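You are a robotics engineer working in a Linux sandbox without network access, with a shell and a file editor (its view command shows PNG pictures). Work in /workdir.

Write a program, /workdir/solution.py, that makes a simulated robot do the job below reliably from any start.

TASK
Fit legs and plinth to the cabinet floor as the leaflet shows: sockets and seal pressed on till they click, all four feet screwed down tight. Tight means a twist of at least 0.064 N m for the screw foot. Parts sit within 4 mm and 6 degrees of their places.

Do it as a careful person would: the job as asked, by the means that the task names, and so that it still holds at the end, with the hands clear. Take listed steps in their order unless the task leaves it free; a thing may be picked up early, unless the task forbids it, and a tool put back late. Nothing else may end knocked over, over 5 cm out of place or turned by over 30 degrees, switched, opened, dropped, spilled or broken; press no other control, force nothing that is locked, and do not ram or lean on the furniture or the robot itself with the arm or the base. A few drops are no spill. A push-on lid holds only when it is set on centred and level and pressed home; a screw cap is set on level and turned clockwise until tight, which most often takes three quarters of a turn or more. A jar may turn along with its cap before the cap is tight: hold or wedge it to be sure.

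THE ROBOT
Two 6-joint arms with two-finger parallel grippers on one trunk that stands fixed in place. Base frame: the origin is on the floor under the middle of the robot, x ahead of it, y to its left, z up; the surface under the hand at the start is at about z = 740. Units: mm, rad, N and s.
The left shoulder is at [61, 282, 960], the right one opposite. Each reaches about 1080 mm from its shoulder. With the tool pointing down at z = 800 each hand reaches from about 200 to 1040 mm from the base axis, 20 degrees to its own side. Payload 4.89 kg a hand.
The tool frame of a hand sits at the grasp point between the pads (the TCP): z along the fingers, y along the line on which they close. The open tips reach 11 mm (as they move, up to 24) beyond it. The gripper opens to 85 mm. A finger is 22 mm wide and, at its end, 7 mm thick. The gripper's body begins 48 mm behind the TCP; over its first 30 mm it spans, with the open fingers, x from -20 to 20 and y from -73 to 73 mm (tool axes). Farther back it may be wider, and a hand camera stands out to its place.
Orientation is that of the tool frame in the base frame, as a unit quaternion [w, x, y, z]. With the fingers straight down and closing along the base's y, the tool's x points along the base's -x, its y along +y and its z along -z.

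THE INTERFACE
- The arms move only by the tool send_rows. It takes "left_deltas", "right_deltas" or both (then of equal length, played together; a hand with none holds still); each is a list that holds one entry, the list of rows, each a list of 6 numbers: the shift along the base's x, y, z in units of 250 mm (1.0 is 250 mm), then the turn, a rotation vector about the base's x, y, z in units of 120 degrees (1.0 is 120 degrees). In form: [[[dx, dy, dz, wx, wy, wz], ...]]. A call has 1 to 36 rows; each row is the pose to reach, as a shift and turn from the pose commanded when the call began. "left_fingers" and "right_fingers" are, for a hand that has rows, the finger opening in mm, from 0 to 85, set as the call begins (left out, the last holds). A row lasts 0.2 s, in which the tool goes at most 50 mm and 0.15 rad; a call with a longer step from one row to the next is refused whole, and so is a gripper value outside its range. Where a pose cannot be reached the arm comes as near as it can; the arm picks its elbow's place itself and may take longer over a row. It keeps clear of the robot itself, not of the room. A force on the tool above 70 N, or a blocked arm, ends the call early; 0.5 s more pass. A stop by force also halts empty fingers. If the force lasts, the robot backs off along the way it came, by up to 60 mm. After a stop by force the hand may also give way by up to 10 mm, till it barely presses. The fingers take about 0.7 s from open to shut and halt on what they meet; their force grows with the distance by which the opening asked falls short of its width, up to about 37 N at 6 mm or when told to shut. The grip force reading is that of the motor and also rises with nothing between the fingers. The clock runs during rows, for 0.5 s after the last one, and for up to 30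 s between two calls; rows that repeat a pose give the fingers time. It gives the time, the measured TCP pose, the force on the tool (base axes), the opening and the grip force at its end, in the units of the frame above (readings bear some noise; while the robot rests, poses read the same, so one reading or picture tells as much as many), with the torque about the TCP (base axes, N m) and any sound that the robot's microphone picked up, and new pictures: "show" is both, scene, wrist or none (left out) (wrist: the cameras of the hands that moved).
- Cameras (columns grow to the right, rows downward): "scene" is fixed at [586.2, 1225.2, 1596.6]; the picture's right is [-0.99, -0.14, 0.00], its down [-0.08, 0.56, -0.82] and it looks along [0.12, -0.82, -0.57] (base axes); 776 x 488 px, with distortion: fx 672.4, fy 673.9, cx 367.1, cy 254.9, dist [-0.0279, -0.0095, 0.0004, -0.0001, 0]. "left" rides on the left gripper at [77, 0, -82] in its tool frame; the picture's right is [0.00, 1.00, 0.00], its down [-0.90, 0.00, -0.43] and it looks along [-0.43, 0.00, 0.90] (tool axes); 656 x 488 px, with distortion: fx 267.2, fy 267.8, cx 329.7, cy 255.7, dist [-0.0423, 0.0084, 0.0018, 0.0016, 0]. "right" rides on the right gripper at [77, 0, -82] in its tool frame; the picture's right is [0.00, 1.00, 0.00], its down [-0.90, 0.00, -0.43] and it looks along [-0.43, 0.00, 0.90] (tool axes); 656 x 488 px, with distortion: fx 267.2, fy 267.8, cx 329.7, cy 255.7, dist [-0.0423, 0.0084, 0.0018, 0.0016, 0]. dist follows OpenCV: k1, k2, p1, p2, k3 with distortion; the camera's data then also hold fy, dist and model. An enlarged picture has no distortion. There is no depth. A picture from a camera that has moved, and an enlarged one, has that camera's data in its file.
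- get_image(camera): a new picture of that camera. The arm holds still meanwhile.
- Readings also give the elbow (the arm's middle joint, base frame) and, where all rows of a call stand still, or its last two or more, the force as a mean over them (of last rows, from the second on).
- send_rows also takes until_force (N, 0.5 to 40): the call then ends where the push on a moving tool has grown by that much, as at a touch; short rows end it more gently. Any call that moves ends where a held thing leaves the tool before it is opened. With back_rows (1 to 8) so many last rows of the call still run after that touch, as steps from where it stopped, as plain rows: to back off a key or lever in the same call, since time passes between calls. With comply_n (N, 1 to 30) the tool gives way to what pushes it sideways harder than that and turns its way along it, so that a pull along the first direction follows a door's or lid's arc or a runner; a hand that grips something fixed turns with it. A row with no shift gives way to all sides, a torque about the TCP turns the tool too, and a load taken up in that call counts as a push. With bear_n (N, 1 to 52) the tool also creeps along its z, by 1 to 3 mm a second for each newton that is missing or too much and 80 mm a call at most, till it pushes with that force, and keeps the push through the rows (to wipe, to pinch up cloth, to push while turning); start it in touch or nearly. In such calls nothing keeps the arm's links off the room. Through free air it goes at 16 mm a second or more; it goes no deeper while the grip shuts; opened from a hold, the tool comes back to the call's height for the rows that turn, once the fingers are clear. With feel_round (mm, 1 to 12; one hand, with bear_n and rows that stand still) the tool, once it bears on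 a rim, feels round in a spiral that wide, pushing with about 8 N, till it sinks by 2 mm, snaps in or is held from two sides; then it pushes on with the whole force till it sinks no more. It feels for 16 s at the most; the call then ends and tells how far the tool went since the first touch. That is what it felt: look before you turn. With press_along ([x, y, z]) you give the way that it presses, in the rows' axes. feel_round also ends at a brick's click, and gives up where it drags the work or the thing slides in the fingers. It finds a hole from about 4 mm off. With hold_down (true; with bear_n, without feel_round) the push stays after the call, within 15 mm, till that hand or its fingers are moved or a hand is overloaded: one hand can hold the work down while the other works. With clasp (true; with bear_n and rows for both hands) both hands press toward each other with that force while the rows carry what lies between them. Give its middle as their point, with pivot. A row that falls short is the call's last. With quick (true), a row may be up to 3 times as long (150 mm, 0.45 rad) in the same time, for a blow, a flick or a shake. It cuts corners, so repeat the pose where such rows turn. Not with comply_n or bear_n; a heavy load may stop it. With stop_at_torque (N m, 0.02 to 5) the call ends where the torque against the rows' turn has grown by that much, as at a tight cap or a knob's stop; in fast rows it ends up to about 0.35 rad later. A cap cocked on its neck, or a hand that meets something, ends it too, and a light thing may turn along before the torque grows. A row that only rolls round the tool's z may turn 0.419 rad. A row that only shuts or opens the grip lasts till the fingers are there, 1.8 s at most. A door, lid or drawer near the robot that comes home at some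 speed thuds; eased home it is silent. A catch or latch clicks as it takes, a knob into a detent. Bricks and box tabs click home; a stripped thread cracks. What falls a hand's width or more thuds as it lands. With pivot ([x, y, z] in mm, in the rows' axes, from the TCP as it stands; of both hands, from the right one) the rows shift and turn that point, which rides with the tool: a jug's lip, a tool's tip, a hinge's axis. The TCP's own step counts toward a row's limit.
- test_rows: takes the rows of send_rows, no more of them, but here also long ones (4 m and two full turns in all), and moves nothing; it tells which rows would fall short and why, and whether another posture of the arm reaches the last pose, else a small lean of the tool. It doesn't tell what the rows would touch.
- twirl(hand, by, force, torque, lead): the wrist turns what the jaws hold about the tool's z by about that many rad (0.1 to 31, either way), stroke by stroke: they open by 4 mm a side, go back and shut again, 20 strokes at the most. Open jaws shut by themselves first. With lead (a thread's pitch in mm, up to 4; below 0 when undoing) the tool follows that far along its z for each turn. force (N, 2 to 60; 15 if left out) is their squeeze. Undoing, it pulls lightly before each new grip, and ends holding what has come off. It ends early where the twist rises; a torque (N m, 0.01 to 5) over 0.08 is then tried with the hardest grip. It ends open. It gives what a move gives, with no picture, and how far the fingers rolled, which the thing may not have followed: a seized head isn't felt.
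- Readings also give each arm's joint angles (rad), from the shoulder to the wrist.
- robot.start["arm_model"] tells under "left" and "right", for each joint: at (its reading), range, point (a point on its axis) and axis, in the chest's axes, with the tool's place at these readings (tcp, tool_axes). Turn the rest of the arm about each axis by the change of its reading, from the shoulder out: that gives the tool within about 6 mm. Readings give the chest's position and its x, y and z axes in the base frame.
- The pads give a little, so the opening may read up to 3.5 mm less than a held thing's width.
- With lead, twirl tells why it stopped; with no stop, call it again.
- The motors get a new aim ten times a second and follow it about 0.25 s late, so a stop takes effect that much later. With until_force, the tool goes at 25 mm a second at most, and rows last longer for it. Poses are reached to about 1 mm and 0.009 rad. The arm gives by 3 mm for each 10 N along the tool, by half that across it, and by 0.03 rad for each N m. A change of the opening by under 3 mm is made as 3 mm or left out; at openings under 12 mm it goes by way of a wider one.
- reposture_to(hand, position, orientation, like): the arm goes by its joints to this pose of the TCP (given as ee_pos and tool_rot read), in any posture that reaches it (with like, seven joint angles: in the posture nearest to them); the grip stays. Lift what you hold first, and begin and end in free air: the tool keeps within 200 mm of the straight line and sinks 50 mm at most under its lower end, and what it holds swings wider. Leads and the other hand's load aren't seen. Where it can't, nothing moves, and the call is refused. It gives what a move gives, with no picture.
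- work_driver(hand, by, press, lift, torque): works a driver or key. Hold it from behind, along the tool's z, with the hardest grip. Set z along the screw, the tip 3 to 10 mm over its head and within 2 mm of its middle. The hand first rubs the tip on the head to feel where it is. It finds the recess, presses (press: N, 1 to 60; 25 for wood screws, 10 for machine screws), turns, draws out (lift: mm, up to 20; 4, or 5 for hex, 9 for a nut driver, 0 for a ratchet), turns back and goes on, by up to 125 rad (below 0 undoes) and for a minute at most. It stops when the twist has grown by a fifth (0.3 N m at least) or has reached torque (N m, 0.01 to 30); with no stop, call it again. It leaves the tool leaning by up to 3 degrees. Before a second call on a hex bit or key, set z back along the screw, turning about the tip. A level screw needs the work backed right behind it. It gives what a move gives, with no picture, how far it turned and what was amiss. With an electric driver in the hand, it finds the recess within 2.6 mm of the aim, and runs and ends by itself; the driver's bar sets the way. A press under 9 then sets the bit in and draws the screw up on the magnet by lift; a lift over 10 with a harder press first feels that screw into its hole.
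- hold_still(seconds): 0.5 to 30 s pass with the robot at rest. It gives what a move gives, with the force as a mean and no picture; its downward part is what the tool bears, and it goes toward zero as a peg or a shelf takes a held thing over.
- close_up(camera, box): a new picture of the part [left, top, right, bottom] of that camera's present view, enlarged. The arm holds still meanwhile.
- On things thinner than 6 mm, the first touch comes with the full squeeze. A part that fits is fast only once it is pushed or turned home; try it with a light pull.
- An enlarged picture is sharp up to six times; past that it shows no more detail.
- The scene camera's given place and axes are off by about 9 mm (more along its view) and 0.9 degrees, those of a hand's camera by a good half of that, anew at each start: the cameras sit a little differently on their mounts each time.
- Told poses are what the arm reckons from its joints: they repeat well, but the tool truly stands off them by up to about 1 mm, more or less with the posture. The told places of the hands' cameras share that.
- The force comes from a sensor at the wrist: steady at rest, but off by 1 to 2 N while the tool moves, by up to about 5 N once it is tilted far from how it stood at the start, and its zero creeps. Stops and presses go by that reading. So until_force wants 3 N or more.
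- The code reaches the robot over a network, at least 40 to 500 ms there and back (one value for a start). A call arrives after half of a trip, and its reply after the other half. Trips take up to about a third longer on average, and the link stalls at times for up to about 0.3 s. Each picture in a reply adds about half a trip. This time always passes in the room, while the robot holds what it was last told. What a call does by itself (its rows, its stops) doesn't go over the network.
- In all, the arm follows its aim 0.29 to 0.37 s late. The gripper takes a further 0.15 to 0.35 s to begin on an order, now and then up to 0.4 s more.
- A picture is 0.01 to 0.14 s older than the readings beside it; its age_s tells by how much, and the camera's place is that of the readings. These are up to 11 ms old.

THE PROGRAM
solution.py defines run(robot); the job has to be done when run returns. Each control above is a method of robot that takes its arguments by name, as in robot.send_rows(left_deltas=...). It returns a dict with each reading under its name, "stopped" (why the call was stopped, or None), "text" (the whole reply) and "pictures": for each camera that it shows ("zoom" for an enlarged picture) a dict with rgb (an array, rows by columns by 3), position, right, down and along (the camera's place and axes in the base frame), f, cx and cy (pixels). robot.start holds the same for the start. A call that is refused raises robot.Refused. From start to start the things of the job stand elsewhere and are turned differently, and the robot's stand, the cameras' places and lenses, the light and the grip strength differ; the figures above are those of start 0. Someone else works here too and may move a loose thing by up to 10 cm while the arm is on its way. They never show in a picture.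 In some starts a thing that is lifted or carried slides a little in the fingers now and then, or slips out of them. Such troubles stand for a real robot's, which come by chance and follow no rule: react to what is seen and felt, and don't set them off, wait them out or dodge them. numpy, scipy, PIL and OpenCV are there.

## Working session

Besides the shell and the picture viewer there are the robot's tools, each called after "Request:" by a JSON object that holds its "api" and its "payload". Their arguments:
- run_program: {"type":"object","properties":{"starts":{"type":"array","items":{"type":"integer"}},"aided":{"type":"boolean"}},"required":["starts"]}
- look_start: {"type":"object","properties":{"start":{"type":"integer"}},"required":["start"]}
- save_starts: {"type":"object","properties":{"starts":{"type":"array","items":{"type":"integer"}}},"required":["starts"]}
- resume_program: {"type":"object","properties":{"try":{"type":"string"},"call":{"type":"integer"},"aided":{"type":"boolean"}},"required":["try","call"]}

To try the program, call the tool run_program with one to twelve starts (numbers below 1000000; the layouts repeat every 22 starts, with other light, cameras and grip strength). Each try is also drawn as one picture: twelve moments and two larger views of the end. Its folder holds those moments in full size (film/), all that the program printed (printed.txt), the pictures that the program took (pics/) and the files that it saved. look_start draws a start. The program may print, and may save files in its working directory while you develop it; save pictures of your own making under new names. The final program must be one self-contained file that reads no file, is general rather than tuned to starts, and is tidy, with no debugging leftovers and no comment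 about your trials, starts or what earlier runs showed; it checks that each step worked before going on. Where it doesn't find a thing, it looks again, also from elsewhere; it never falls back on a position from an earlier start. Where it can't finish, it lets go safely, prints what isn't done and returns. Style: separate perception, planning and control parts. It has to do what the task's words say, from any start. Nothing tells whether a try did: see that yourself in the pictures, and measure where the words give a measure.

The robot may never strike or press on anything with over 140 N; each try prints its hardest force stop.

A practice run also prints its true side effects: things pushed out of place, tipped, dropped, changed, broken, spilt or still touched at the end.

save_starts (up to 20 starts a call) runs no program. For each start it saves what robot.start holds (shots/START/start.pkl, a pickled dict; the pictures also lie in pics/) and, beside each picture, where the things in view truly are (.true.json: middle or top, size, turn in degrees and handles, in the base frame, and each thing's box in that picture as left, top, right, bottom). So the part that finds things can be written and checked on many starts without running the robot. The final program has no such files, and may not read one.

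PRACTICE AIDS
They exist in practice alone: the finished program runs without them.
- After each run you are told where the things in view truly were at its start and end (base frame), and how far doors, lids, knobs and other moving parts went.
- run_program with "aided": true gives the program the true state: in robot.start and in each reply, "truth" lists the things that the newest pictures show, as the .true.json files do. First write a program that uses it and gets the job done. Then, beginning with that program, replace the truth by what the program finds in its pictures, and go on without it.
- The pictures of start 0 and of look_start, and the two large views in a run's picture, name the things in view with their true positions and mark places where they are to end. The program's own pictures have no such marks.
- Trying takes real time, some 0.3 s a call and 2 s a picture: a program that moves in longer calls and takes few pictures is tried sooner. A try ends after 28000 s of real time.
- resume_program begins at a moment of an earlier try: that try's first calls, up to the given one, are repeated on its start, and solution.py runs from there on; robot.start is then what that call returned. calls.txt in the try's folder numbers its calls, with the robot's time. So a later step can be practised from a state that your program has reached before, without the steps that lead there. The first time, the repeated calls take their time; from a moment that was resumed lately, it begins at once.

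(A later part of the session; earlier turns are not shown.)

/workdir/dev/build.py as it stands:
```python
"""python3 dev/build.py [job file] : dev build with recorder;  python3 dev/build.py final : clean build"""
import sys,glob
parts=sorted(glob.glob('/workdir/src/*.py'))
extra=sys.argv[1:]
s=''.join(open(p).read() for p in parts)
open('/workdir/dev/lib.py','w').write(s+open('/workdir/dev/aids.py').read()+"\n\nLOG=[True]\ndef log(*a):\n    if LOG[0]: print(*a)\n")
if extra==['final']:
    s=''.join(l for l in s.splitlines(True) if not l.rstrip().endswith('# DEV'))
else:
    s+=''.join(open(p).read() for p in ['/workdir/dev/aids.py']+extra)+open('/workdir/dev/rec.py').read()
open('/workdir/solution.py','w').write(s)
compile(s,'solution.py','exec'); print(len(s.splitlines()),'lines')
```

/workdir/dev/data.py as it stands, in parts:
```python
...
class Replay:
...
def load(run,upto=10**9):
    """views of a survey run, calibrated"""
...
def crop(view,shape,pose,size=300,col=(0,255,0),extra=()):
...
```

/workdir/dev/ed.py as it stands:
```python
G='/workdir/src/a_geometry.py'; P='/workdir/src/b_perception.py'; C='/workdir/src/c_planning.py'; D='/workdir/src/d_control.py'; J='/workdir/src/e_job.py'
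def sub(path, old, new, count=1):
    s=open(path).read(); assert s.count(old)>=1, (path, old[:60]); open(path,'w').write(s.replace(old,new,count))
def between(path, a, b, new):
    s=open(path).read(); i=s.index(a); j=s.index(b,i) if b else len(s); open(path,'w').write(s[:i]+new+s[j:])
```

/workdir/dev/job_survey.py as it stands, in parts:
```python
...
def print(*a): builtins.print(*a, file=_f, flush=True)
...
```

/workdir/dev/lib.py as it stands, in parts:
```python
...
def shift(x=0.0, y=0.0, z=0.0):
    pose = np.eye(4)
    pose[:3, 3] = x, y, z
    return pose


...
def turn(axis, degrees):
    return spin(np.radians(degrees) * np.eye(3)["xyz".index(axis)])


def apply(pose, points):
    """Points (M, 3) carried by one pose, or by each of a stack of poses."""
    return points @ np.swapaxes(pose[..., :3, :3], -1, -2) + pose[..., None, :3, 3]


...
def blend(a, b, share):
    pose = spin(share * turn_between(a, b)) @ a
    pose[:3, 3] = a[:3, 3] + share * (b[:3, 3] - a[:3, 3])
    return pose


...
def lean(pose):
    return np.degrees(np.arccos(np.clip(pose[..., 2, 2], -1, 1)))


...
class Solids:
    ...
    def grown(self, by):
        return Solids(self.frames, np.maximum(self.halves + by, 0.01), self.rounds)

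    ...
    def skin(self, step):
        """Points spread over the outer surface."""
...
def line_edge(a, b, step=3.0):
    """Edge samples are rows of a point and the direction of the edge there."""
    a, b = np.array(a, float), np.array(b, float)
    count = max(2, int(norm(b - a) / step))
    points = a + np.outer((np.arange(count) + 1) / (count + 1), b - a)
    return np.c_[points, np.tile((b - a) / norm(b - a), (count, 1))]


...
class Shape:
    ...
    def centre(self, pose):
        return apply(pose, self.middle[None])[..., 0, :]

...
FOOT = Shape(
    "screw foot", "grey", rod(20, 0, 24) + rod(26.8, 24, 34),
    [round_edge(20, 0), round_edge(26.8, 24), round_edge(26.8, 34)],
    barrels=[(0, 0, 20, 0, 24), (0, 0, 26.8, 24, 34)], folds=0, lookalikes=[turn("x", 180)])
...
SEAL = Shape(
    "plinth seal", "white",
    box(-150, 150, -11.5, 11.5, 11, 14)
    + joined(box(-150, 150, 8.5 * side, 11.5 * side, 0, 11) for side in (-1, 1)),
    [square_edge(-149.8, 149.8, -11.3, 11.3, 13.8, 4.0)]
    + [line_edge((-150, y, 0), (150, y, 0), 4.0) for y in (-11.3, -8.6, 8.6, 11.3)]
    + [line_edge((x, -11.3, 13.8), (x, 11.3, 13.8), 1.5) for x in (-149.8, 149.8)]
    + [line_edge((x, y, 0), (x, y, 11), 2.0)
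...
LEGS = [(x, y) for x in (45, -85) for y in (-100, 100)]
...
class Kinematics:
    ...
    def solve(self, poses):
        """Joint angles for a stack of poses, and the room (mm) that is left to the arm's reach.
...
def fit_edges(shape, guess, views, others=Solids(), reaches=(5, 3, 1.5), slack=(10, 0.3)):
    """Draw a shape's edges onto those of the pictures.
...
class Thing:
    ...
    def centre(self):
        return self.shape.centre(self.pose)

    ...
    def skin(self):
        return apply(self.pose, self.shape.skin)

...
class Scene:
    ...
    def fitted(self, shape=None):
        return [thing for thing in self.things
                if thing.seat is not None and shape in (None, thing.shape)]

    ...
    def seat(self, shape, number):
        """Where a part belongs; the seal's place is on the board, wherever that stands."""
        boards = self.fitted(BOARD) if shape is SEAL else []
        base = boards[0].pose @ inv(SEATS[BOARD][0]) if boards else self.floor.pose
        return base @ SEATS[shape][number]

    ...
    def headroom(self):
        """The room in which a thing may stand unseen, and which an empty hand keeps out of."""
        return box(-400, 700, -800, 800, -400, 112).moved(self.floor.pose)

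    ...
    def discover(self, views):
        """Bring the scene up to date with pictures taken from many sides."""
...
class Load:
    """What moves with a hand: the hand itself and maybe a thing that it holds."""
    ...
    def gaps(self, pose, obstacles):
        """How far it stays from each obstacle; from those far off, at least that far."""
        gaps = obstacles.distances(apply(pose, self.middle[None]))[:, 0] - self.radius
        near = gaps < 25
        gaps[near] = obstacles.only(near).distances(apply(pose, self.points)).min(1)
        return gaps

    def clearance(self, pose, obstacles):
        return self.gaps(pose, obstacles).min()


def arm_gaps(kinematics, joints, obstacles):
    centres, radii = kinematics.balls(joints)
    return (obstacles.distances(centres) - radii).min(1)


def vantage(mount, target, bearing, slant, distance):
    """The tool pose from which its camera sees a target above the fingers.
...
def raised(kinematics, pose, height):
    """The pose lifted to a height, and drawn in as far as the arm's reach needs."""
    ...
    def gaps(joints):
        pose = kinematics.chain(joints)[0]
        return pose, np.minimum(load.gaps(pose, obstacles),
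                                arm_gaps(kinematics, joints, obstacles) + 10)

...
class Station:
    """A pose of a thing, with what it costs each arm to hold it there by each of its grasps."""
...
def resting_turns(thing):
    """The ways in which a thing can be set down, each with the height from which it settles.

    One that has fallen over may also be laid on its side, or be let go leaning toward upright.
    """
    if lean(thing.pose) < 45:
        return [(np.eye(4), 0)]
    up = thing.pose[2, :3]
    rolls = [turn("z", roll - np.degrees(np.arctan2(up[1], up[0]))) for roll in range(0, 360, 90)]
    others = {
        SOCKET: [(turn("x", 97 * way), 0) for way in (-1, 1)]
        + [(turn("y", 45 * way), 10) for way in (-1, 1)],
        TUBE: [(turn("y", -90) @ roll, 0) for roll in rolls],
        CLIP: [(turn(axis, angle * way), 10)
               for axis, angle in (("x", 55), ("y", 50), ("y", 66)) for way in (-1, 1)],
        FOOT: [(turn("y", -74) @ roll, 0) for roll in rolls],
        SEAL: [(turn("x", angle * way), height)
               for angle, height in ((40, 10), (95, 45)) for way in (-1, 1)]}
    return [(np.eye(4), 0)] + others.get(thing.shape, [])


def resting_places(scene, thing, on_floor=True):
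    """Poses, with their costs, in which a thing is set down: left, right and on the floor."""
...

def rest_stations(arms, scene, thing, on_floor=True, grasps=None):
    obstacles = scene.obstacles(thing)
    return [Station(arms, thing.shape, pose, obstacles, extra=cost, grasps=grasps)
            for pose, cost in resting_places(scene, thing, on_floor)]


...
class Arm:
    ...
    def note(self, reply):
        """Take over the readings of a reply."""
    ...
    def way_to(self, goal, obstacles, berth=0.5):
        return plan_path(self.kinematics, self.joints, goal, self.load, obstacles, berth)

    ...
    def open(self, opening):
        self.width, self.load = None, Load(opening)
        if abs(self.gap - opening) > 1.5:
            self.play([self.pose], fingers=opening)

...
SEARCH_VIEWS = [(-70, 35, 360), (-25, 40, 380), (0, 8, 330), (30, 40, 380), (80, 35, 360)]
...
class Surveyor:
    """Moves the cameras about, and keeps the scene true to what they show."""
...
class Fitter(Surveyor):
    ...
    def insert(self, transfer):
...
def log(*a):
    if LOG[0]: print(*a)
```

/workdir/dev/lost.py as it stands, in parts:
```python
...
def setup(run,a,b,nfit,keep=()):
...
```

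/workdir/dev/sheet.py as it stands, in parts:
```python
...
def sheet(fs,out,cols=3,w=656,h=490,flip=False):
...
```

```bash
cd /workdir && for r in 91 102; do echo "== $r"; awk '/DROP plinth seal/{f=1} f' runs/021_start$r/dev.txt | cut -c1-150 | head -90; done
```

```text
== 91
DROP plinth seal [819.0, -112.4, 985.1] 2066.5
    ! []
TROUBLE the left hand has lost what it held 2070.2
  search [ 835. -122.  960.] ['plinth seal']
  found plinth seal [ 775.9 -170.1  759.4] lean 179 q 0.67
plinth seal 0 [2096 s]: right from [ 776. -170.  759.] tilt 135 cost 151.4 rest
  examine q 0.70/1225 d[-0.1  0.2 -0.3] r[ 1.1 -0.3 -0. ]
  inspect q 0.87/160 d[-0.1  0.3  0.3] r[-0.   0.1  0.2]
  at grasp [0.1 0.2 0.6]
  lifted 23.2 [-2.1  1.7  0.6]
  in hand q 0.85/59 d[0.1 0.5 0. ] r[ 0.2 -0.2  0.1]
  in hand q 0.84/58 d[-0.4 -0.2  0.1] r[ 0.   0.3 -0. ]
  inspect q 0.54/155 d[-0.6 -0.4 -0.5] r[-0.4  0.3 -0.6]
plinth seal 0 [2172 s]: right from [ 742. -179.  800.] tilt 90 cost 64.9 rest
  examine q 0.45/1079 d[ 5.7 -8.5 -9.9] r[-9.7 -5.7  0.4]
TROUBLE the plinth seal is not where it was thought to be 2204.0
  search [ 742. -179.  800.] ['plinth seal']
  found plinth seal [ 749.1 -196.2  759.1] lean 179 q 0.68
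plinth seal 0 [2220 s]: right from [ 749. -196.  759.] tilt 150 cost 151.6 rest
  examine q 0.72/1233 d[-0.  -0.2  0.2] r[-0.7 -0.5  0. ]
  inspect q 0.84/346 d[-0.5  0.3  0.5] r[0.3 0.1 0. ]
  at grasp [0.1 0.5 0.7]
  lifted 23.2 [-0.7  0.5 -0.4]
  in hand q 0.72/181 d[-0.1  0.8 -0. ] r[0.1 0.  0.2]
  in hand q 0.73/187 d[-0.1 -0.1  0.1] r[-0.1  0.1 -0.2]
  inspect q 0.25/356 d[-0.7  0.8 -3.5] r[-2.9  0.3  1.5]
TROUBLE the plinth seal is not where it was thought to be 2299.0
  search [ 743. -180.  800.] ['plinth seal']
  seated? plinth seal q 0.00/0 d[0. 0. 0.] r[0. 0. 0.]
  survey ['plinth seal']
  floor q 0.76/353 d[-0.8  0.4  0. ] r[-0. -0.  0.]
  seated? plinth seal q 0.47/804 d[ 2.1  0.4 -1.9] r[-0.4  0.7 -0.1]
TROUBLE no plinth seal is to be found 2333.8
  survey ['plinth seal']
  floor q 0.73/351 d[-0.3  0.1  0. ] r[ 0. -0.  0.]
  found plinth seal [ 749.2 -194.8  758.9] lean 177 q 0.62
plinth seal 0 [2380 s]: right from [ 749. -195.  759.] tilt 150 cost 151.7 rest
  examine q 0.73/1235 d[-0.3 -0.8  0.3] r[-3.6 -2.2 -0.1]
  inspect q 0.84/342 d[-0.4  0.1  0.7] r[0.2 0.1 0. ]
  at grasp [0.8 0.3 0.5]
  lifted 23.2 [-0.4  0.2 -0.7]
  in hand q 0.73/179 d[-0.4  0.4  0.4] r[-0.  -0.   0.1]
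  in hand q 0.73/181 d[ 0.  -0.  -0.1] r[-0.1  0.1  0. ]
  inspect q 0.22/356 d[-1.2 -0.4 -0.9] r[-0.8  0.5  0.7]
TROUBLE the plinth seal is not where it was thought to be 2473.4
  search [ 743. -180.  801.] ['plinth seal']
  seated? plinth seal q 0.00/0 d[0. 0. 0.] r[0. 0. 0.]
  survey ['plinth seal']
  floor q 0.80/303 d[-0.6  0.6  0. ] r[-0. -0. -0.]
  seated? plinth seal q 0.39/990 d[-2.9 -0.2 -2.2] r[-0.5  8.6 -1.8]
TROUBLE no plinth seal is to be found 2505.5
  survey ['plinth seal']
  floor q 0.77/384 d[-0.3  0.4  0. ] r[ 0. -0. -0.]
  found plinth seal [ 749.5 -195.6  759.7] lean 2 q 0.73
plinth seal 0 [2553 s]: left from [ 749. -196.  760.] tilt 20 cost 2.9 
  base q 0.74/1601 d[-0.   0.1 -0.2] r[-0.  0.  0.]
  gauge board q 0.69/1354 d[0.5 0.  0.4] r[-0.1 -0.5 -0.1]
  gauge clip 0 q 0.75/132 d[-0.1 -0.8  0.1] r[0.  0.  0.5]
  gauge clip 1 q 0.73/135 d[0.1 0.1 0. ] r[-0.   0.   1.2]
  examine q 0.68/1163 d[ 1.9 -4.1 -5.8] r[135.4  75.9   0.6]
TROUBLE the plinth seal is not where it was thought to be 2589.6
== 102
DROP plinth seal [758.9, -272.1, 951.1] 2051.7
    ! []
TROUBLE the left hand has lost what it held 2055.8
  search [ 782. -272.  931.] ['plinth seal']
  found plinth seal [ 779.5 -126.5  758.5] lean 177 q 0.65
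plinth seal 0 [2086 s]: right from [ 780. -126.  758.] tilt 135 cost 152.3 rest
  examine q 0.66/1108 d[-1.5  0.5 -0.1] r[-0.3  0.  -0. ]
  inspect q 0.85/178 d[ 0.5  0.6 -0. ] r[-0.4  0.1  0.1]
  at grasp [-0.2 -0.6  0.2]
  lifted 23.1 [-2.3  1.2 -3.3]
  in hand q 0.70/69 d[-0.4  0.3  0.5] r[ 0.4 -0.   0.3]
  in hand q 0.77/70 d[-0.6 -0.2  0.4] r[-0.   0.3 -0.2]
  inspect q 0.38/193 d[-0.8  0.6  1.1] r[ 0.2 -0.5  1.3]
plinth seal 0 [2167 s]: right from [ 741. -179.  801.] tilt 90 cost 64.9 rest
  examine q 0.50/1230 d[  4.7 -15.5 -25.9] r[118.9  70.9   0.5]
TROUBLE the plinth seal is not where it was thought to be 2201.1
  search [ 741. -179.  801.] ['plinth seal']
  found plinth seal [ 746.7 -197.3  758.7] lean 179 q 0.66
plinth seal 0 [2220 s]: right from [ 747. -197.  759.] tilt 165 cost 151.6 rest
  examine q 0.68/1227 d[ 0.2  0.1 -0.1] r[-0.5 -0.3 -0. ]
  inspect q 0.82/289 d[-0.7  1.1  0.7] r[2.  0.9 0. ]
  at grasp [0.1 0.5 0.6]
  lifted 23.1 [ 0.1 -0.6 -1. ]
  in hand q 0.80/179 d[-0.   1.5  0.1] r[ 0.1  0.1 -0.1]
  in hand q 0.77/181 d[-0.  -0.2  0. ] r[-0.1  0.1  0.3]
    ! ["stopped in row 10 (right hand): the force on the tool changed by as much as was asked; the commanded pose now lies on the row's li"]
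  inspect q 0.30/234 d[-0.1  0.4 -1.2] r[ 0.5 -0.  -0.6]
TROUBLE the plinth seal is not where it was thought to be 2328.6
  search [ 743. -180.  802.] ['plinth seal']
  found plinth seal [ 746.2 -165.3  759.3] lean 3 q 0.64
plinth seal 0 [2366 s]: left from [ 746. -165.  759.] tilt 20 cost 2.7 
  base q 0.73/1629 d[-0.   0.1 -0.1] r[-0. -0. -0.]
  gauge board q 0.69/1333 d[-0.8  0.1  0.7] r[-0.  -0.3 -0.3]
  gauge clip 1 q 0.81/133 d[-0.2 -0.1  0. ] r[-0.   0.  -0.7]
  gauge clip 0 q 0.82/133 d[-1.  -0.9  0.1] r[ 0.   0.  -0.9]
  examine q 0.68/1194 d[ 0.9 -0.9 -1.7] r[149.3 -95.5  -0.1]
TROUBLE the plinth seal is not where it was thought to be 2412.7
  search [ 746. -165.  759.] ['plinth seal']
  found plinth seal [ 746.1 -165.6  759.2] lean 1 q 0.64
plinth seal 0 [2436 s]: left from [ 746. -166.  759.] tilt 20 cost 2.6 
  base q 0.74/1628 d[-0.  -0.   0.2] r[ 0. -0.  0.]
  gauge board q 0.68/1329 d[-0.9  0.   0.6] r[-0.  -0.2 -0.3]
  gauge clip 1 q 0.81/133 d[-0.2 -0.1  0. ] r[-0.   0.  -0.7]
  gauge clip 0 q 0.82/133 d[-0.9 -0.9  0.1] r[ 0.   0.  -0.9]
  examine q 0.68/1179 d[ 1.1 -0.6 -1.6] r[151.1 -96.8   0.1]
TROUBLE the plinth seal is not where it was thought to be 2487.2
  search [ 746. -166.  759.] ['plinth seal']
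  found plinth seal [ 746.1 -165.6  759.2] lean 1 q 0.64
plinth seal 0 [2511 s]: left from [ 746. -166.  759.] tilt 20 cost 2.6 
  base q 0.73/1630 d[-0.  -0.  -0.2] r[ 0. -0. -0.]
  gauge board q 0.69/1334 d[-0.8  0.1  0.6] r[-0.  -0.2 -0.3]
  gauge clip 1 q 0.79/135 d[-0.4  0.2  0. ] r[-0.   0.  -0.6]
  gauge clip 0 q 0.83/132 d[-1.1 -0.8  0.1] r[ 0.   0.  -0.9]
  examine q 0.67/1254 d[ 1.1 -0.4 -1.3] r[151.  -96.7   0.2]
TROUBLE the plinth seal is not where it was thought to be 2556.3
  search [ 746. -166.  759.] ['plinth seal']
  found plinth seal [ 746.1 -165.7  759.4] lean 1 q 0.65
plinth seal 0 [2580 s]: left from [ 746. -166.  759.] tilt 20 cost 2.5 
  base q 0.74/1632 d[-0.   0.   0.1] r[-0. -0. -0.]
  gauge board q 0.68/1331 d[-0.8  0.1  0.6] r[-0.1 -0.2 -0.3]
  gauge clip 1 q 0.80/134 d[-0.3  0.1  0. ] r[-0.   0.  -0.8]
  gauge clip 0 q 0.82/133 d[-0.9 -0.9  0.1] r[ 0.   0.  -0.9]
  examine q 0.66/1246 d[ 1.2 -0.1 -1.5] r[-149.7   95.9   -0.2]
TROUBLE the plinth seal is not where it was thought to be 2624.4
```

```bash
cd /workdir && cat > /tmp/t1.py <<'E'
import pickle,sys
for r in (91,102):
    L=pickle.load(open(f'runs/021_start{r}/log.pkl','rb')); last=None
    print('==',r)
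    for n,(name,kw,rep) in enumerate(L):
        for t in rep.get('truth',[]):
            if 'seal' in t['name']:
                k=(tuple(round(x) for x in t['centre']),t['tilt'],t['yaw'])
                if k!=last: print(n,name,rep.get('clock'),k); last=k
E
python3 /tmp/t1.py
```

```text
== 91
0 start 0.0 ((795, -285, 766), 0, 0.0)
729 send_rows 2051.2 ((795, -285, 811), 0, 0.0)
731 send_rows 2066.5 ((835, -122, 960), 15, -34.0)
732 send_rows 2068.4 ((777, -170, 759), 180, -17.0)
763 send_rows 2147.9 ((777, -170, 803), 180, -17.0)
765 send_rows 2160.3 ((744, -178, 854), 95, 29.0)
767 send_rows 2161.6 ((744, -180, 853), 95, 29.0)
768 send_rows 2162.7 ((743, -179, 853), 95, 30.0)
769 send_rows 2165.0 ((743, -179, 815), 95, 30.0)
770 send_rows 2167.8 ((743, -179, 800), 95, 30.0)
771 send_rows 2169.1 ((750, -196, 759), 180, 30.0)
806 send_rows 2266.3 ((749, -195, 759), 180, 29.0)
807 send_rows 2268.8 ((749, -195, 803), 180, 29.0)
808 close_up None ((749, -195, 804), 180, 29.0)
809 send_rows 2287.1 ((743, -180, 853), 96, 29.0)
811 send_rows 2288.4 ((743, -179, 853), 96, 29.0)
813 send_rows 2291.8 ((744, -180, 814), 96, 29.0)
814 send_rows 2294.6 ((744, -180, 800), 96, 29.0)
815 send_rows 2296.1 ((750, -195, 759), 180, 30.0)
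880 send_rows 2440.7 ((749, -195, 759), 180, 29.0)
881 send_rows 2443.2 ((749, -195, 803), 180, 29.0)
883 send_rows 2461.4 ((744, -181, 853), 96, 29.0)
885 send_rows 2462.8 ((743, -179, 853), 96, 29.0)
886 send_rows 2463.9 ((743, -180, 854), 96, 29.0)
887 send_rows 2466.3 ((744, -180, 814), 96, 29.0)
888 send_rows 2469.0 ((744, -180, 801), 96, 29.0)
889 send_rows 2470.3 ((750, -196, 759), 180, 29.0)
== 102
0 start 0.0 ((795, -285, 766), 0, 0.0)
655 send_rows 2042.2 ((795, -284, 766), 0, 0.0)
656 send_rows 2044.9 ((795, -284, 811), 0, 0.0)
658 send_rows 2051.7 ((783, -272, 932), 0, 0.0)
659 send_rows 2053.6 ((780, -128, 759), 180, -4.0)
689 send_rows 2137.2 ((780, -127, 759), 179, -4.0)
690 send_rows 2139.9 ((780, -127, 803), 179, -5.0)
692 send_rows 2153.6 ((742, -179, 853), 93, 29.0)
694 send_rows 2155.6 ((742, -179, 853), 93, 30.0)
695 send_rows 2156.9 ((741, -180, 853), 94, 30.0)
696 send_rows 2159.4 ((741, -180, 814), 94, 30.0)
697 send_rows 2162.4 ((741, -180, 800), 94, 30.0)
698 send_rows 2163.9 ((748, -198, 759), 180, 31.0)
733 send_rows 2273.8 ((747, -197, 759), 180, 31.0)
734 send_rows 2276.5 ((747, -197, 804), 180, 31.0)
736 send_rows 2314.0 ((741, -181, 853), 95, 149.0)
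737 send_rows 2315.1 ((741, -180, 854), 94, 150.0)
739 send_rows 2317.0 ((741, -181, 854), 95, 149.0)
740 send_rows 2318.4 ((741, -181, 853), 95, 149.0)
741 send_rows 2321.0 ((741, -181, 814), 95, 149.0)
742 send_rows 2323.7 ((742, -181, 803), 95, 149.0)
743 send_rows 2325.2 ((747, -166, 759), 180, 148.0)
```

```bash
cd /workdir && cat > /tmp/e1.py <<'E'
import sys; sys.path.insert(0,'dev')
from ed import *
sub(C,'''        SEAL: [(turn("x", angle * way), height)
               for angle, height in ((40, 10), (95, 45)) for way in (-1, 1)]}''',
'''        SEAL: [(turn("x", 40 * way), 10) for way in (-1, 1)]}''')
sub(C,'''def rest_stations(arms, scene, thing, on_floor=True, grasps=None):
    obstacles = scene.obstacles(thing)
    return [Station(arms, thing.shape, pose, obstacles, extra=cost, grasps=grasps)
            for pose, cost in resting_places(scene, thing, on_floor)]
''','''def bridging_places(scene, thing):
    """Poses, with their costs, in which a fallen seal lies across the rear feet.

    A finger fits under it there, so it can be righted by a quarter turn at a time.
    """
    if thing.shape is SEAL and lean(thing.pose) > 45 and len(scene.fitted(FOOT)) == len(LEGS):
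        top = blend(scene.seat(FOOT, 2), scene.seat(FOOT, 3), 0.5) @ shift(z=FOOT.skin[:, 2].max())
        for yaw, roll in itertools.product((90, -90), (0, 90, -90)):
            pose = turn("z", yaw) @ turn("x", roll) @ shift(*-SEAL.middle)
            yield top @ shift(z=-apply(pose, SEAL.skin)[:, 2].min()) @ pose, 0


def rest_stations(arms, scene, thing, on_floor=True, grasps=None):
    obstacles = scene.obstacles(thing)
    places = [*resting_places(scene, thing, on_floor), *bridging_places(scene, thing)]
    return [Station(arms, thing.shape, pose, obstacles, extra=cost, grasps=grasps)
            for pose, cost in places]
''')
E
python3 /tmp/e1.py && python3 dev/build.py && cat dev/mock.py && OMP_NUM_THREADS=1 python3 dev/test_fallen.py runs/013_start22 seal
```

```text
2544 lines
"""kinematic dry run of the job on cached scenes: no pictures, no physics"""
from test_plan import *
import traceback
class Mock:
    Refused=Refused
    def __init__(s,run):
        s.start=Replay(run).start; s.r={k:v for k,v in s.start.items() if k!='pictures'}; s.r['clock']=0.; s.kin={k:Kinematics(s.start,k) for k in('left','right')}; s.turned=0; s.F=None
        s.pose={k:Arm(s,k).pose for k in s.kin}
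    def reply(s,text='',stopped=None,**k): return dict(s.r,text=text,stopped=stopped,**k)
    def send_rows(s,**kw):
        side='left' if 'left_deltas' in kw else 'right'; rows=np.array(kw[side+'_deltas'][0]); p0=s.pose[side]; last=p0; text=''
        assert len(rows)<=36
        for r in rows:
            p=spin(r[3:]*np.radians(120))@p0; p[:3,3]=p0[:3,3]+r[:3]*250
            if norm(p[:3,3]-last[:3,3])>50 or norm(turn_between(last,p))>0.15: raise Refused('step')
            j,room=s.kin[side].solve(p)
            if room<-1.5: text='out of reach %.0f'%room
            last=p
        s.pose[side]=p; s.r[side+'_ee_pos']=p[:3,3].tolist(); s.r[side+'_tool_rot']=np.roll(Rotation.from_matrix(p[:3,:3]).as_quat(),1).tolist()
        s.r[side+'_joint angles']=np.insert(j,2,0).tolist(); s.r['clock']+=0.2*len(rows)*(1+('until_force' in kw))+0.8
        f=kw.get(side+'_fingers')
        if f is not None: s.r[side+'_finger_gap']=max(f,s.width) if f==0 else f
        if kw.get('bear_n',0)>30: text+='heard: snap'
        return s.reply(text)
    def twirl(s,**kw):
        s.turned+=1; return s.reply(stopped='twist' if s.turned%4==0 else None,**{'fingers rolled':0.1 if s.turned%4==0 else 6.3})
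Arm.look=lambda s:1
class Dry(Fitter):
    def survey(s): pass
    def search(s,p): pass
    def lose(s,t): pass
    def watch(s,arm): pass
    def inspect(s,*a): pass
    def check_grasp(s,tr): return 0
    def examine(s,arm,thing): s.out.append('x%d'%len(s.look_round(arm,thing.centre,LONG_VIEWS)))
    def gauge(s,arm):
        s.out.append('g%d'%len(s.look_round(arm,apply(s.scene.floor.pose,np.array([[85,0,45]]))[0],LONG_VIEWS)))
        front=apply(s.scene.floor.pose,np.array([[85,0,45]]))[0]; a=s.nearest(front); s.look_round(a,front,[PIN_VIEW]); s.out.append('p%.0f'%norm((a.sight(a.pose).eye-front)[:2]))
        for t in s.scene.fitted():
            if not hasattr(t,'seen') and t.shape in(CLIP,BOARD,SEAL) and '-a' in sys.argv:
                t.seen=1; t.pose=t.pose@turn('z',5) if t.shape is CLIP else t.pose@rocked(-4,26,42) if t.shape is BOARD else shift(2,2)@t.pose
    def adjust(s,tr):
        s.robot.width=tr.width; s.out.append(f"adj-{tr.thing.shape.name[-4:]}{tr.arm.side[0]}{180-lean(tr.grasp):.0f}:{tr.cost:.0f}"); super().adjust(tr)
    def measure_host(s,arm,host,marks):
        v=arm.sight(arm.pose); tr=s.carried
        hid=(finger_solids(round(arm.gap))+PALM).moved(arm.pose)+(tr.thing.shape.solids.moved(arm.pose@inv(tr.grasp)) if tr else Solids())+s.scene.obstacles(tr and tr.thing).grown(-1)
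        seen=(v.frames(*v.project(marks),4)&~hid.hide(marks,v.eye)).mean(); s.out.append('v%.0f'%(seen*100)) if seen<0.95 else 0
        return marks
    def pick(s,tr):
        s.robot.width=tr.width; shape=tr.thing.shape
        s.out.append(f"{shape.name[-4]}{tr.arm.side[0]}{180-lean(tr.grasp):.0f}"+(f"x{tr.grasp[0,3]:.0f}" if shape.radius>100 else '')+f":{tr.cost:.0f}"+('' if tr.end.seat is not None else f'>{lean(tr.end.pose):.0f}'))
        super().pick(tr)
    def let_go(s,tr,rests=()):
        super().let_go(tr,rests)
        if tr.end.seat is None:
            t=tr.thing; t.pose=tr.end.pose
            if 30<lean(t.pose)<70:
                low=t.skin[:,2].min()-10; t.pose=nudge(t.pose,np.r_[0,0,0,Rotation.align_vectors(UP,t.pose[:3,2])[0].as_rotvec()],t.centre); t.pose=shift(z=low-t.skin[:,2].min())@t.pose
    def come_from_above(s,*a):
        arm,tool=super().come_from_above(*a); s.out.append(f'^{arm.side[0]}{180-lean(tool):.0f}'); return arm,tool
    def work(s):
        for shape,seat in s.scene.vacant():
            if '-p' in sys.argv and not shape.long: t=s.scene.loose(shape)[0]; t.pose=s.scene.seat(shape,seat); t.seat=seat
            else: s.fill(shape,seat)
        s.true_up(s.nearest(s.scene.floor.centre)); s.out.append(str([t.shape.name for t in s.scene.astray(PLAY)]))
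    def fill(s,shape,seat):
        for _ in range(5):
            try:
                s.advance(shape,seat)
                if (shape,seat) not in s.scene.vacant(): return
            except Trouble as e:
                s.out.append(f'<<{shape.name} {seat}: {e}>>'); 
                if VERB: traceback.print_exc()
                break
        s.carried=None
        for a in s.arms: a.open(85)
        if s.scene.loose(shape): t=s.scene.loose(shape)[0]; t.pose=s.scene.seat(shape,seat); t.seat=seat
VERB='-v' in sys.argv
if __name__=='__main__':
  for run in [a for a in sys.argv[1:] if a[0]!='-']:
    M=Mock(run); F=Dry(M); F.scene=scene_of(run); F.out=[]; t0=time.time(); lib.LOG[0]=VERB
    F.work()
    seal=F.scene.things[[t.shape for t in F.scene.things].index(SEAL)]; M.width=0
    try: F.press_home(seal)
    except Trouble as e: F.out.append(f'<<{e}>>')
    F.withdraw()
    print(run[-7:],F.scene.floor.pose[:2,3].round(),'cpu %.0fs sim %.0fs'%(time.time()-t0,M.r['clock']),F.scene.missing(),' '.join(F.out),flush=True)
plinth seal lean 0 up [0. 0. 1.] h 9 ['p0 sr20x-22:4 2s', 'p0 sr30x6:4 1s', 'p0 sr30x14:4 1s', 'p0 sl30x-26:5 1s']
plinth seal lean 90 up [0. 1. 0.] h 11 ['sl90x60:24>90 p0 sr30x7:4 4s', 'sr90x-60:24>90 p0 sr30x7:4 3s', 'sl90x0:25>0 p0 sr30x7:2 3s', 'sl90x60:24>90 p0 sr30x7:4 3s']
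plinth seal lean 90 up [1. 0. 0.] h 144 ['p0 sr30x7:3 1s', 'sr90x-56:28>90 p0 sr30x7:4 5s', 'p260 sr30x7:3 1s', 'p0 sl40x10:3 1s']
plinth seal lean 180 up [-0.  0. -1.] h 5 ['sl180x0:57>90 sl90x0:25>0 p0 sr30x7:2 11s', 'sr180x-0:57>90 sl90x-0:25>0 p0 sr30x-7:2 12s', 'sl180x-0:57>90 sl90x-0:25>0 p0 sr30x-7:2 13s', 'sl180x0:57>90 sl90x-0:25>0 p0 sr30x-7:2 12s']
```

```bash
cd /workdir && ls runs/021_start91/s*seal*.jpg runs/021_start102/s*seal*.jpg runs/021_start85/s*seal*.jpg; cat dev/sheet.py; cat dev/aids.py
```

```text
runs/021_start102/s094_look_seal.jpg
runs/021_start102/s095_hand_seal.jpg
runs/021_start102/s096_look_seal.jpg
runs/021_start102/s097_hand_seal.jpg
runs/021_start102/s098_hand_seal.jpg
runs/021_start102/s099_look_seal.jpg
runs/021_start102/s100_look_seal.jpg
runs/021_start102/s101_hand_seal.jpg
runs/021_start102/s102_hand_seal.jpg
runs/021_start102/s103_look_seal.jpg
runs/021_start85/s086_look_seal.jpg
runs/021_start85/s087_hand_seal.jpg
runs/021_start85/s088_hand_seal.jpg
runs/021_start91/s104_look_seal.jpg
runs/021_start91/s105_hand_seal.jpg
runs/021_start91/s106_look_seal.jpg
runs/021_start91/s107_hand_seal.jpg
runs/021_start91/s108_hand_seal.jpg
runs/021_start91/s109_look_seal.jpg
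runs/021_start91/s110_look_seal.jpg
runs/021_start91/s111_hand_seal.jpg
runs/021_start91/s112_hand_seal.jpg
runs/021_start91/s113_look_seal.jpg
runs/021_start91/s114_look_seal.jpg
runs/021_start91/s115_hand_seal.jpg
runs/021_start91/s116_hand_seal.jpg
runs/021_start91/s117_look_seal.jpg
import cv2,numpy as np,sys
def sheet(fs,out,cols=3,w=656,h=490,flip=False):
    ims=[]
    for f in fs:
        im=cv2.imread(f) if isinstance(f,str) else f
        s=min(w/im.shape[1],h/im.shape[0]); im=cv2.resize(im,(min(w,int(im.shape[1]*s)),min(h,int(im.shape[0]*s))),interpolation=cv2.INTER_AREA)
        if flip: im=im[::-1,::-1].copy()
        c=np.zeros((h,w,3),np.uint8); c[:im.shape[0],:im.shape[1]]=im
        if isinstance(f,str): cv2.putText(c,'/'.join(f.split('/')[-3:])[-34:],(3,13),0,0.45,(0,255,255),1)
        ims.append(c)
    while len(ims)%cols: ims.append(np.zeros((h,w,3),np.uint8))
    cv2.imwrite(out,np.vstack([np.hstack(ims[i:i+cols]) for i in range(0,len(ims),cols)]))
if __name__=='__main__':
    cols=int(sys.argv[2]); w=int(sys.argv[3])
    sheet(sys.argv[4:],sys.argv[1],cols,w,int(w*0.746))


def diff(shape, a, b, axes=np.eye(4)):
    twin = min(shape.twins(), key=lambda t: norm(turn_between(a @ t, b)))
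    r = axes[:3, :3].T
    return f"d{(r @ (shape.centre(b) - shape.centre(a))).round(1)} r{(r @ np.degrees(turn_between(a @ twin, b))).round(1)}"


_snaps = []


def snap(name, view, shape, pose):
    im = np.ascontiguousarray((255 * (view.rgb[:, :, ::-1] / 255.) ** 0.7).astype(np.uint8))
    points = apply(pose, shape.outline(apply(inv(pose), view.eye[None])[0])[:, :3])
    seen = ~(shape.solids.grown(-0.7).moved(pose) + view.blockers).hide(points, view.eye)
    uv, d = view.project(points[seen])
    for u in uv[d > 20]:
        cv2.circle(im, tuple(np.rint(u * 16).clip(-1e6, 1e6).astype(int)), 20, (0, 255, 0), -1, cv2.LINE_AA, 4)
    _snaps.append(name)
    cv2.imwrite(f"s{len(_snaps):03d}_{name}_{shape.name.split()[-1]}.jpg", im)


CLOCK = [0]
```

```bash
cd /workdir && python3 dev/sheet.py /tmp/a.png 3 430 runs/021_start102/s094_look_seal.jpg runs/021_start102/s096_look_seal.jpg runs/021_start102/s100_look_seal.jpg runs/021_start91/s106_look_seal.jpg runs/021_start91/s110_look_seal.jpg runs/021_start91/s111_hand_seal.jpg
cat > /tmp/t2.py <<'E'
import sys; sys.path.insert(0,'/workdir/dev')
from lost import *
def rng(run,t0,t1):
    L=pickle.load(open(f'runs/{run}/log.pkl','rb')); clock=0; out=[]
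    for n,(name,kw,r) in enumerate(L):
        clock=r.get('clock',clock)
        if name=='get_image' and t0<clock<t1: out.append(n)
    return out[0],out[-1]
ims=[]
for run,t0,t1 in (('021_start102',2328,2366),('021_start102',2395,2413)):
    a,b=rng(run,t0,t1)
    sc,views,truth=setup(run,a,b,15)
    pose=shift(746.5,-166,759)@turn('z',148)@turn('x',180)@shift(*-SEAL.middle)
    for v in views[-3:]: ims.append(crop(v,SEAL,pose,430,None))
    for p in (pose,pose@shift(*SEAL.middle)@turn('x',180)@shift(*-SEAL.middle)):
        f=fit_edges(SEAL,p,views,sc.obstacles().grown(-1),(6,3,1.5)); print(len(views),lean(f.pose),f.quality,f.samples,f.rank,f.merit,SEAL.centre(f.pose))
sheet(ims,'/tmp/b.png',3,430,430)
E
python3 /tmp/t2.py
```

```text
5 177.76479629236795 0.573866084608957 2094 3.881992822786777 678.1755811711561 [ 746.41 -165.28  758.68]
5 3.1379242750897722 0.6417594032152111 1407 3.930481578368007 551.205480323802 [ 746.21 -165.19  759.36]
4 179.39522878447715 0.6706534750522567 1600 4.241585003744086 673.0455600836107 [ 747.21 -165.98  758.07]
4 0.43060793144144904 0.6954462947609272 1065 3.9728393110161573 474.4003039203875 [ 747.3  -166.05  758.34]
```

View /tmp/a.png

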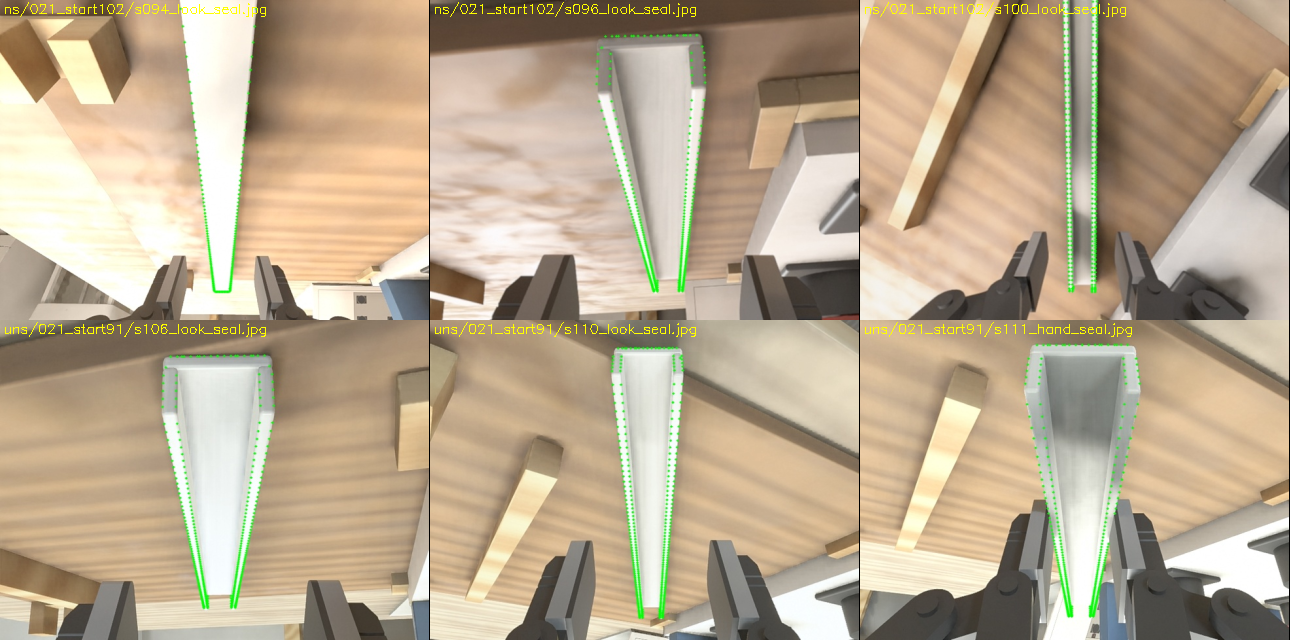

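View /tmp/b.png

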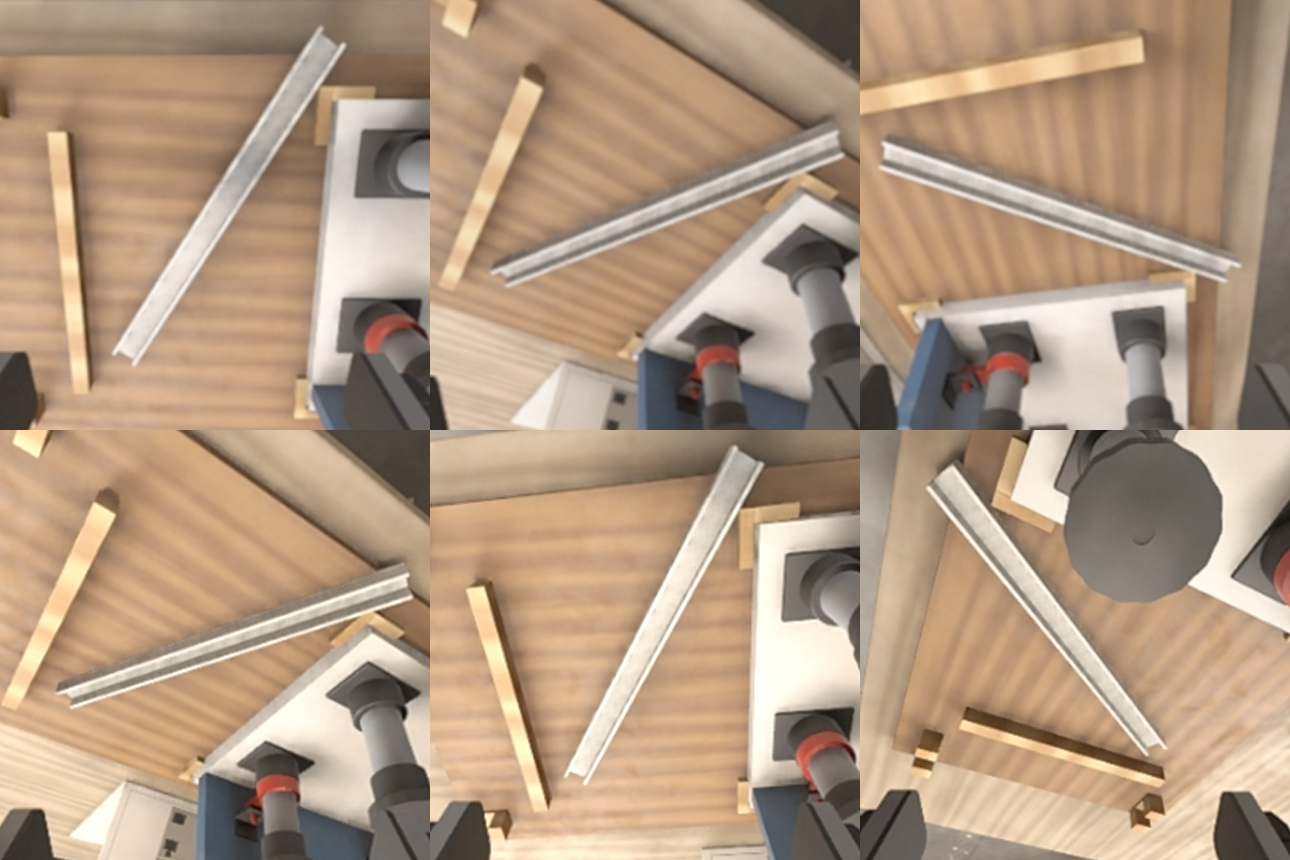

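```bash
cd /workdir && cat > /tmp/e2.py <<'E'
import sys; sys.path.insert(0,'dev')
from ed import *
sub(G,'''    + [line_edge((-150, y, 0), (150, y, 0), 4.0) for y in (-11.3, -8.6, 8.6, 11.3)]
''','''    + [line_edge((-150, side * y, z), (150, side * y, z), 4.0)
       for side in (-1, 1) for y, z in ((11.3, 0), (8.6, 0), (8.5, 11))]
''')
E
python3 /tmp/e2.py && python3 dev/build.py && python3 /tmp/t2.py; cat dev/test_long.py
cat > /tmp/t3.py <<'E'
import sys; sys.path.insert(0,'/workdir/dev')
from lost import *
def rng(run,t0,t1):
    L=pickle.load(open(f'runs/{run}/log.pkl','rb')); clock=0; out=[]
    for n,(name,kw,r) in enumerate(L):
        clock=r.get('clock',clock)
        if name=='get_image' and t0<clock<t1: out.append(n)
    return out[0],out[-1]
for run,t0,t1 in (('021_start102',2056,2086),('021_start102',2328,2366),('021_start102',2413,2436),('021_start91',2204,2220),('021_start91',2299,2310),('021_start91',2299,2333.8),('021_start91',2334,2380),('021_start91',2473,2505.5),('021_start91',2506,2553)):
    a,b=rng(run,t0,t1)
    sc,views,truth=setup(run,a,b,15); print(run,t0,len(views)); sc.discover(views)
E
python3 /tmp/t3.py
```

```text
2545 lines
5 178.01358115646042 0.5801229646331267 2540 4.118399636178233 838.512330168142 [ 746.39 -165.28  758.68]
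5 3.1379242750897722 0.6417594032152111 1407 3.930481578368007 551.205480323802 [ 746.21 -165.19  759.36]
4 179.72952733162657 0.6874160406143782 1896 4.536064750213615 829.3408130048612 [ 747.16 -166.11  758.05]
4 0.43060793144144904 0.6954462947609272 1065 3.9728393110161573 474.4003039203875 [ 747.3  -166.05  758.34]
"""find board and seal in the first surveys"""
import sys; sys.path.insert(0,'/workdir/dev')
from data import *
for run in sys.argv[1:]:
    lib.LOG[0]=False
    L=pickle.load(open(run+'/log.pkl','rb')); n=[i for i,(nm,k,r) in enumerate(L) if nm=='get_image'][:24][-1]+1
    views,floor,truth,R=load(run,n); views=toned(views,floor); t0=time.time()
    leaf=Thing(LEAFLET,find_leaflet(views,floor)); known=leaf.solids; t0=time.time()
    found=find_things([BOARD,SEAL],views,floor,Scene.REGION,known); out=[]
    for t in tru(run):
        if t['name'] in('plinth board','plinth seal'):
            th=[x for x in found if x.shape.name==t['name']]
            out.append('MISS '+t['name'] if not th else f"{norm(th[0].centre-t['centre']):.0f}mm/{lean(th[0].pose):.0f}")
    print(run[-11:],'%.0fs'%(time.time()-t0),out,flush=True)
021_start102 2056 5
  found plinth seal [ 778.7 -126.8  759. ] lean 180 q 0.61
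021_start102 2328 5
  found plinth seal [ 746.4 -165.3  758.7] lean 178 q 0.58
021_start102 2413 4
  found plinth seal [ 746.2 -165.6  758.6] lean 180 q 0.56
021_start91 2204 5
  found plinth seal [ 749.2 -196.2  758.7] lean 179 q 0.67Traceback (most recent call last):
  File "/tmp/t3.py", line 10, in <module>
    a,b=rng(run,t0,t1)
        ~~~^^^^^^^^^^^
  File "/tmp/t3.py", line 8, in rng
    return out[0],out[-1]
           ~~~^^^
IndexError: list index out of range
```

```bash
cd /workdir && sed -i "s/('021_start102',2056,2086),('021_start102',2328,2366),('021_start102',2413,2436),('021_start91',2204,2220),('021_start91',2299,2310),/('021_start91',2299,2318),/" /tmp/t3.py && sed -i 's/^    a,b=rng(run,t0,t1)/    try: a,b=rng(run,t0,t1)\n    except IndexError: print("none",t0); continue/' /tmp/t3.py && python3 /tmp/t3.py; sed -n 810,880p runs/021_start91/calls.txt | grep -n image | head -30
```

```text
none 2299
021_start91 2299 6
  seated? plinth seal q 0.48/802 d[ 2.9  0.1 -2.5] r[-0.2  0.9 -0.5]
021_start91 2334 13
  found plinth seal [ 749.2 -195.4  758.5] lean 180 q 0.64
021_start91 2473 6
  seated? plinth seal q 0.45/994 d[-4.6  1.3 -0.7] r[-0.1  8.2 -0.5]
021_start91 2506 14
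  found plinth seal [ 749.5 -195.6  758.4] lean 179 q 0.64
12:821 2319.5 s get_image
14:823 2321.9 s get_image
16:825 2324.4 s get_image
18:827 2326.6 s get_image
20:829 2328.6 s get_image
22:831 2331.0 s get_image
24:833 2333.9 s get_image
28:837 2343.8 s get_image
30:839 2346.2 s get_image
32:841 2348.6 s get_image
34:843 2350.8 s get_image
36:845 2353.0 s get_image
38:847 2355.4 s get_image
40:849 2358.3 s get_image
43:852 2365.8 s get_image
45:854 2368.2 s get_image
47:856 2370.7 s get_image
49:858 2372.9 s get_image
51:860 2375.1 s get_image
53:862 2377.5 s get_image
55:864 2380.3 s get_image
58:867 2418.2 s get_image
60:869 2421.3 s get_image
62:871 2424.3 s get_image
65:874 2429.2 s get_image
```

```bash
cd /workdir && cat > /tmp/t4.py <<'E'
import sys; sys.path.insert(0,'/workdir/dev')
from lost import *
sc,views,truth=setup('021_start91',821,823,15)
R=Replay('runs/021_start91')
F=Surveyor(R); F.scene=sc
for n in range(812,822): print(n,R.log[n][0],R.log[n][2].get('clock'),[k for k in R.log[n][1]],R.log[n][2].get('right_ee_pos'))
for a in F.arms: a.note(R.log[816][2])
arm=F.arms[1]; arm.load=Load(arm.gap); print(arm.pose,arm.joints,arm.gap)
room=sc.headroom()
for dz in (0,10,30,60,100,150,200):
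    p=raised(arm.kinematics,arm.pose,arm.pose[2,3]+dz); j,r=arm.kinematics.solve(p)
    print(dz,p[:3,3],r,j,arm.load.gaps(p,room),arm_gaps(arm.kinematics,j,room),arm.load.clearance(p,F.obstacles(arm)))
target=np.array([743,-180,770.])
for s in SEARCH_VIEWS:
    tool=vantage(arm.mount,target,*s); 
    print(s,arm.kinematics.solve(tool)[1],bool(arm.way_to(tool,F.obstacles(arm)+room,18)),bool(arm.way_to(tool,F.obstacles(arm),18)))
E
python3 /tmp/t4.py
```

```text
812 send_rows 2289.5 ['right_deltas'] [657.1, -201.9, 855.2]
813 send_rows 2291.8 ['right_deltas', 'until_force'] [657.3, -202.5, 816.2]
814 send_rows 2294.6 ['right_deltas', 'until_force'] [657.6, -202.5, 802.5]
815 send_rows 2296.1 ['right_deltas', 'right_fingers'] [657.8, -202.6, 803.5]
816 send_rows 2299.0 ['right_deltas', 'until_force'] [610.0, -174.7, 805.8]
817 close_up None ['camera', 'box'] None
818 send_rows 2313.5 ['right_deltas'] [419.9, -579.7, 1020.9]
819 send_rows 2317.5 ['left_deltas'] [420.1, -579.6, 1020.8]
820 send_rows 2319.5 ['left_deltas', 'left_fingers'] [420.1, -579.7, 1020.9]
821 get_image None ['camera'] None
[[  -0.51   -0.04    0.86  610.  ]
 [  -0.86    0.07   -0.5  -174.7 ]
 [  -0.04   -1.     -0.07  805.8 ]
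 [   0.      0.      0.      1.  ]] [ 0.55  1.21  1.75  4.38  2.65 -1.4 ] 40.7
0 [ 610.  -174.7  805.8] 292.6539471342022 [ 0.55  1.21  1.75  4.38  2.65 -1.4 ] [-142.34] [-144.07] 14.058375852046986
10 [ 610.  -174.7  815.8] 297.0749510642188 [ 0.55  1.19  1.76  4.37  2.65 -1.4 ] [-132.83] [-144.07] 23.582546326350915
30 [ 610.  -174.7  835.8] 305.44469151254 [ 0.55  1.14  1.79  4.35  2.65 -1.4 ] [-112.83] [-144.07] 38.16181496097602
60 [ 610.  -174.7  865.8] 316.7604536058787 [ 0.55  1.07  1.83  4.32  2.65 -1.4 ] [-82.83] [-144.07] 34.66863822951876
100 [ 610.  -174.7  905.8] 329.3780469236906 [ 0.55  0.97  1.87  4.26  2.65 -1.4 ] [-42.83] [-137.51] 58.71394009849328
150 [ 610.  -174.7  955.8] 340.8732180608924 [ 0.55  0.86  1.9   4.18  2.65 -1.4 ] [7.17] [-87.51] 82.65390385288555
200 [ 610.  -174.7 1005.8] 347.2971896040394 [ 0.55  0.74  1.92  4.09  2.65 -1.4 ] [57.17] [-37.51] 104.69752875447216
(-70, 35, 360) 124.33236208266078 False True
(-25, 40, 380) 286.46169591831836 False True
(0, 8, 330) 86.98079518762688 True True
(30, 40, 380) 363.25623125114737 False True
(80, 35, 360) 208.13927584118073 False True
```

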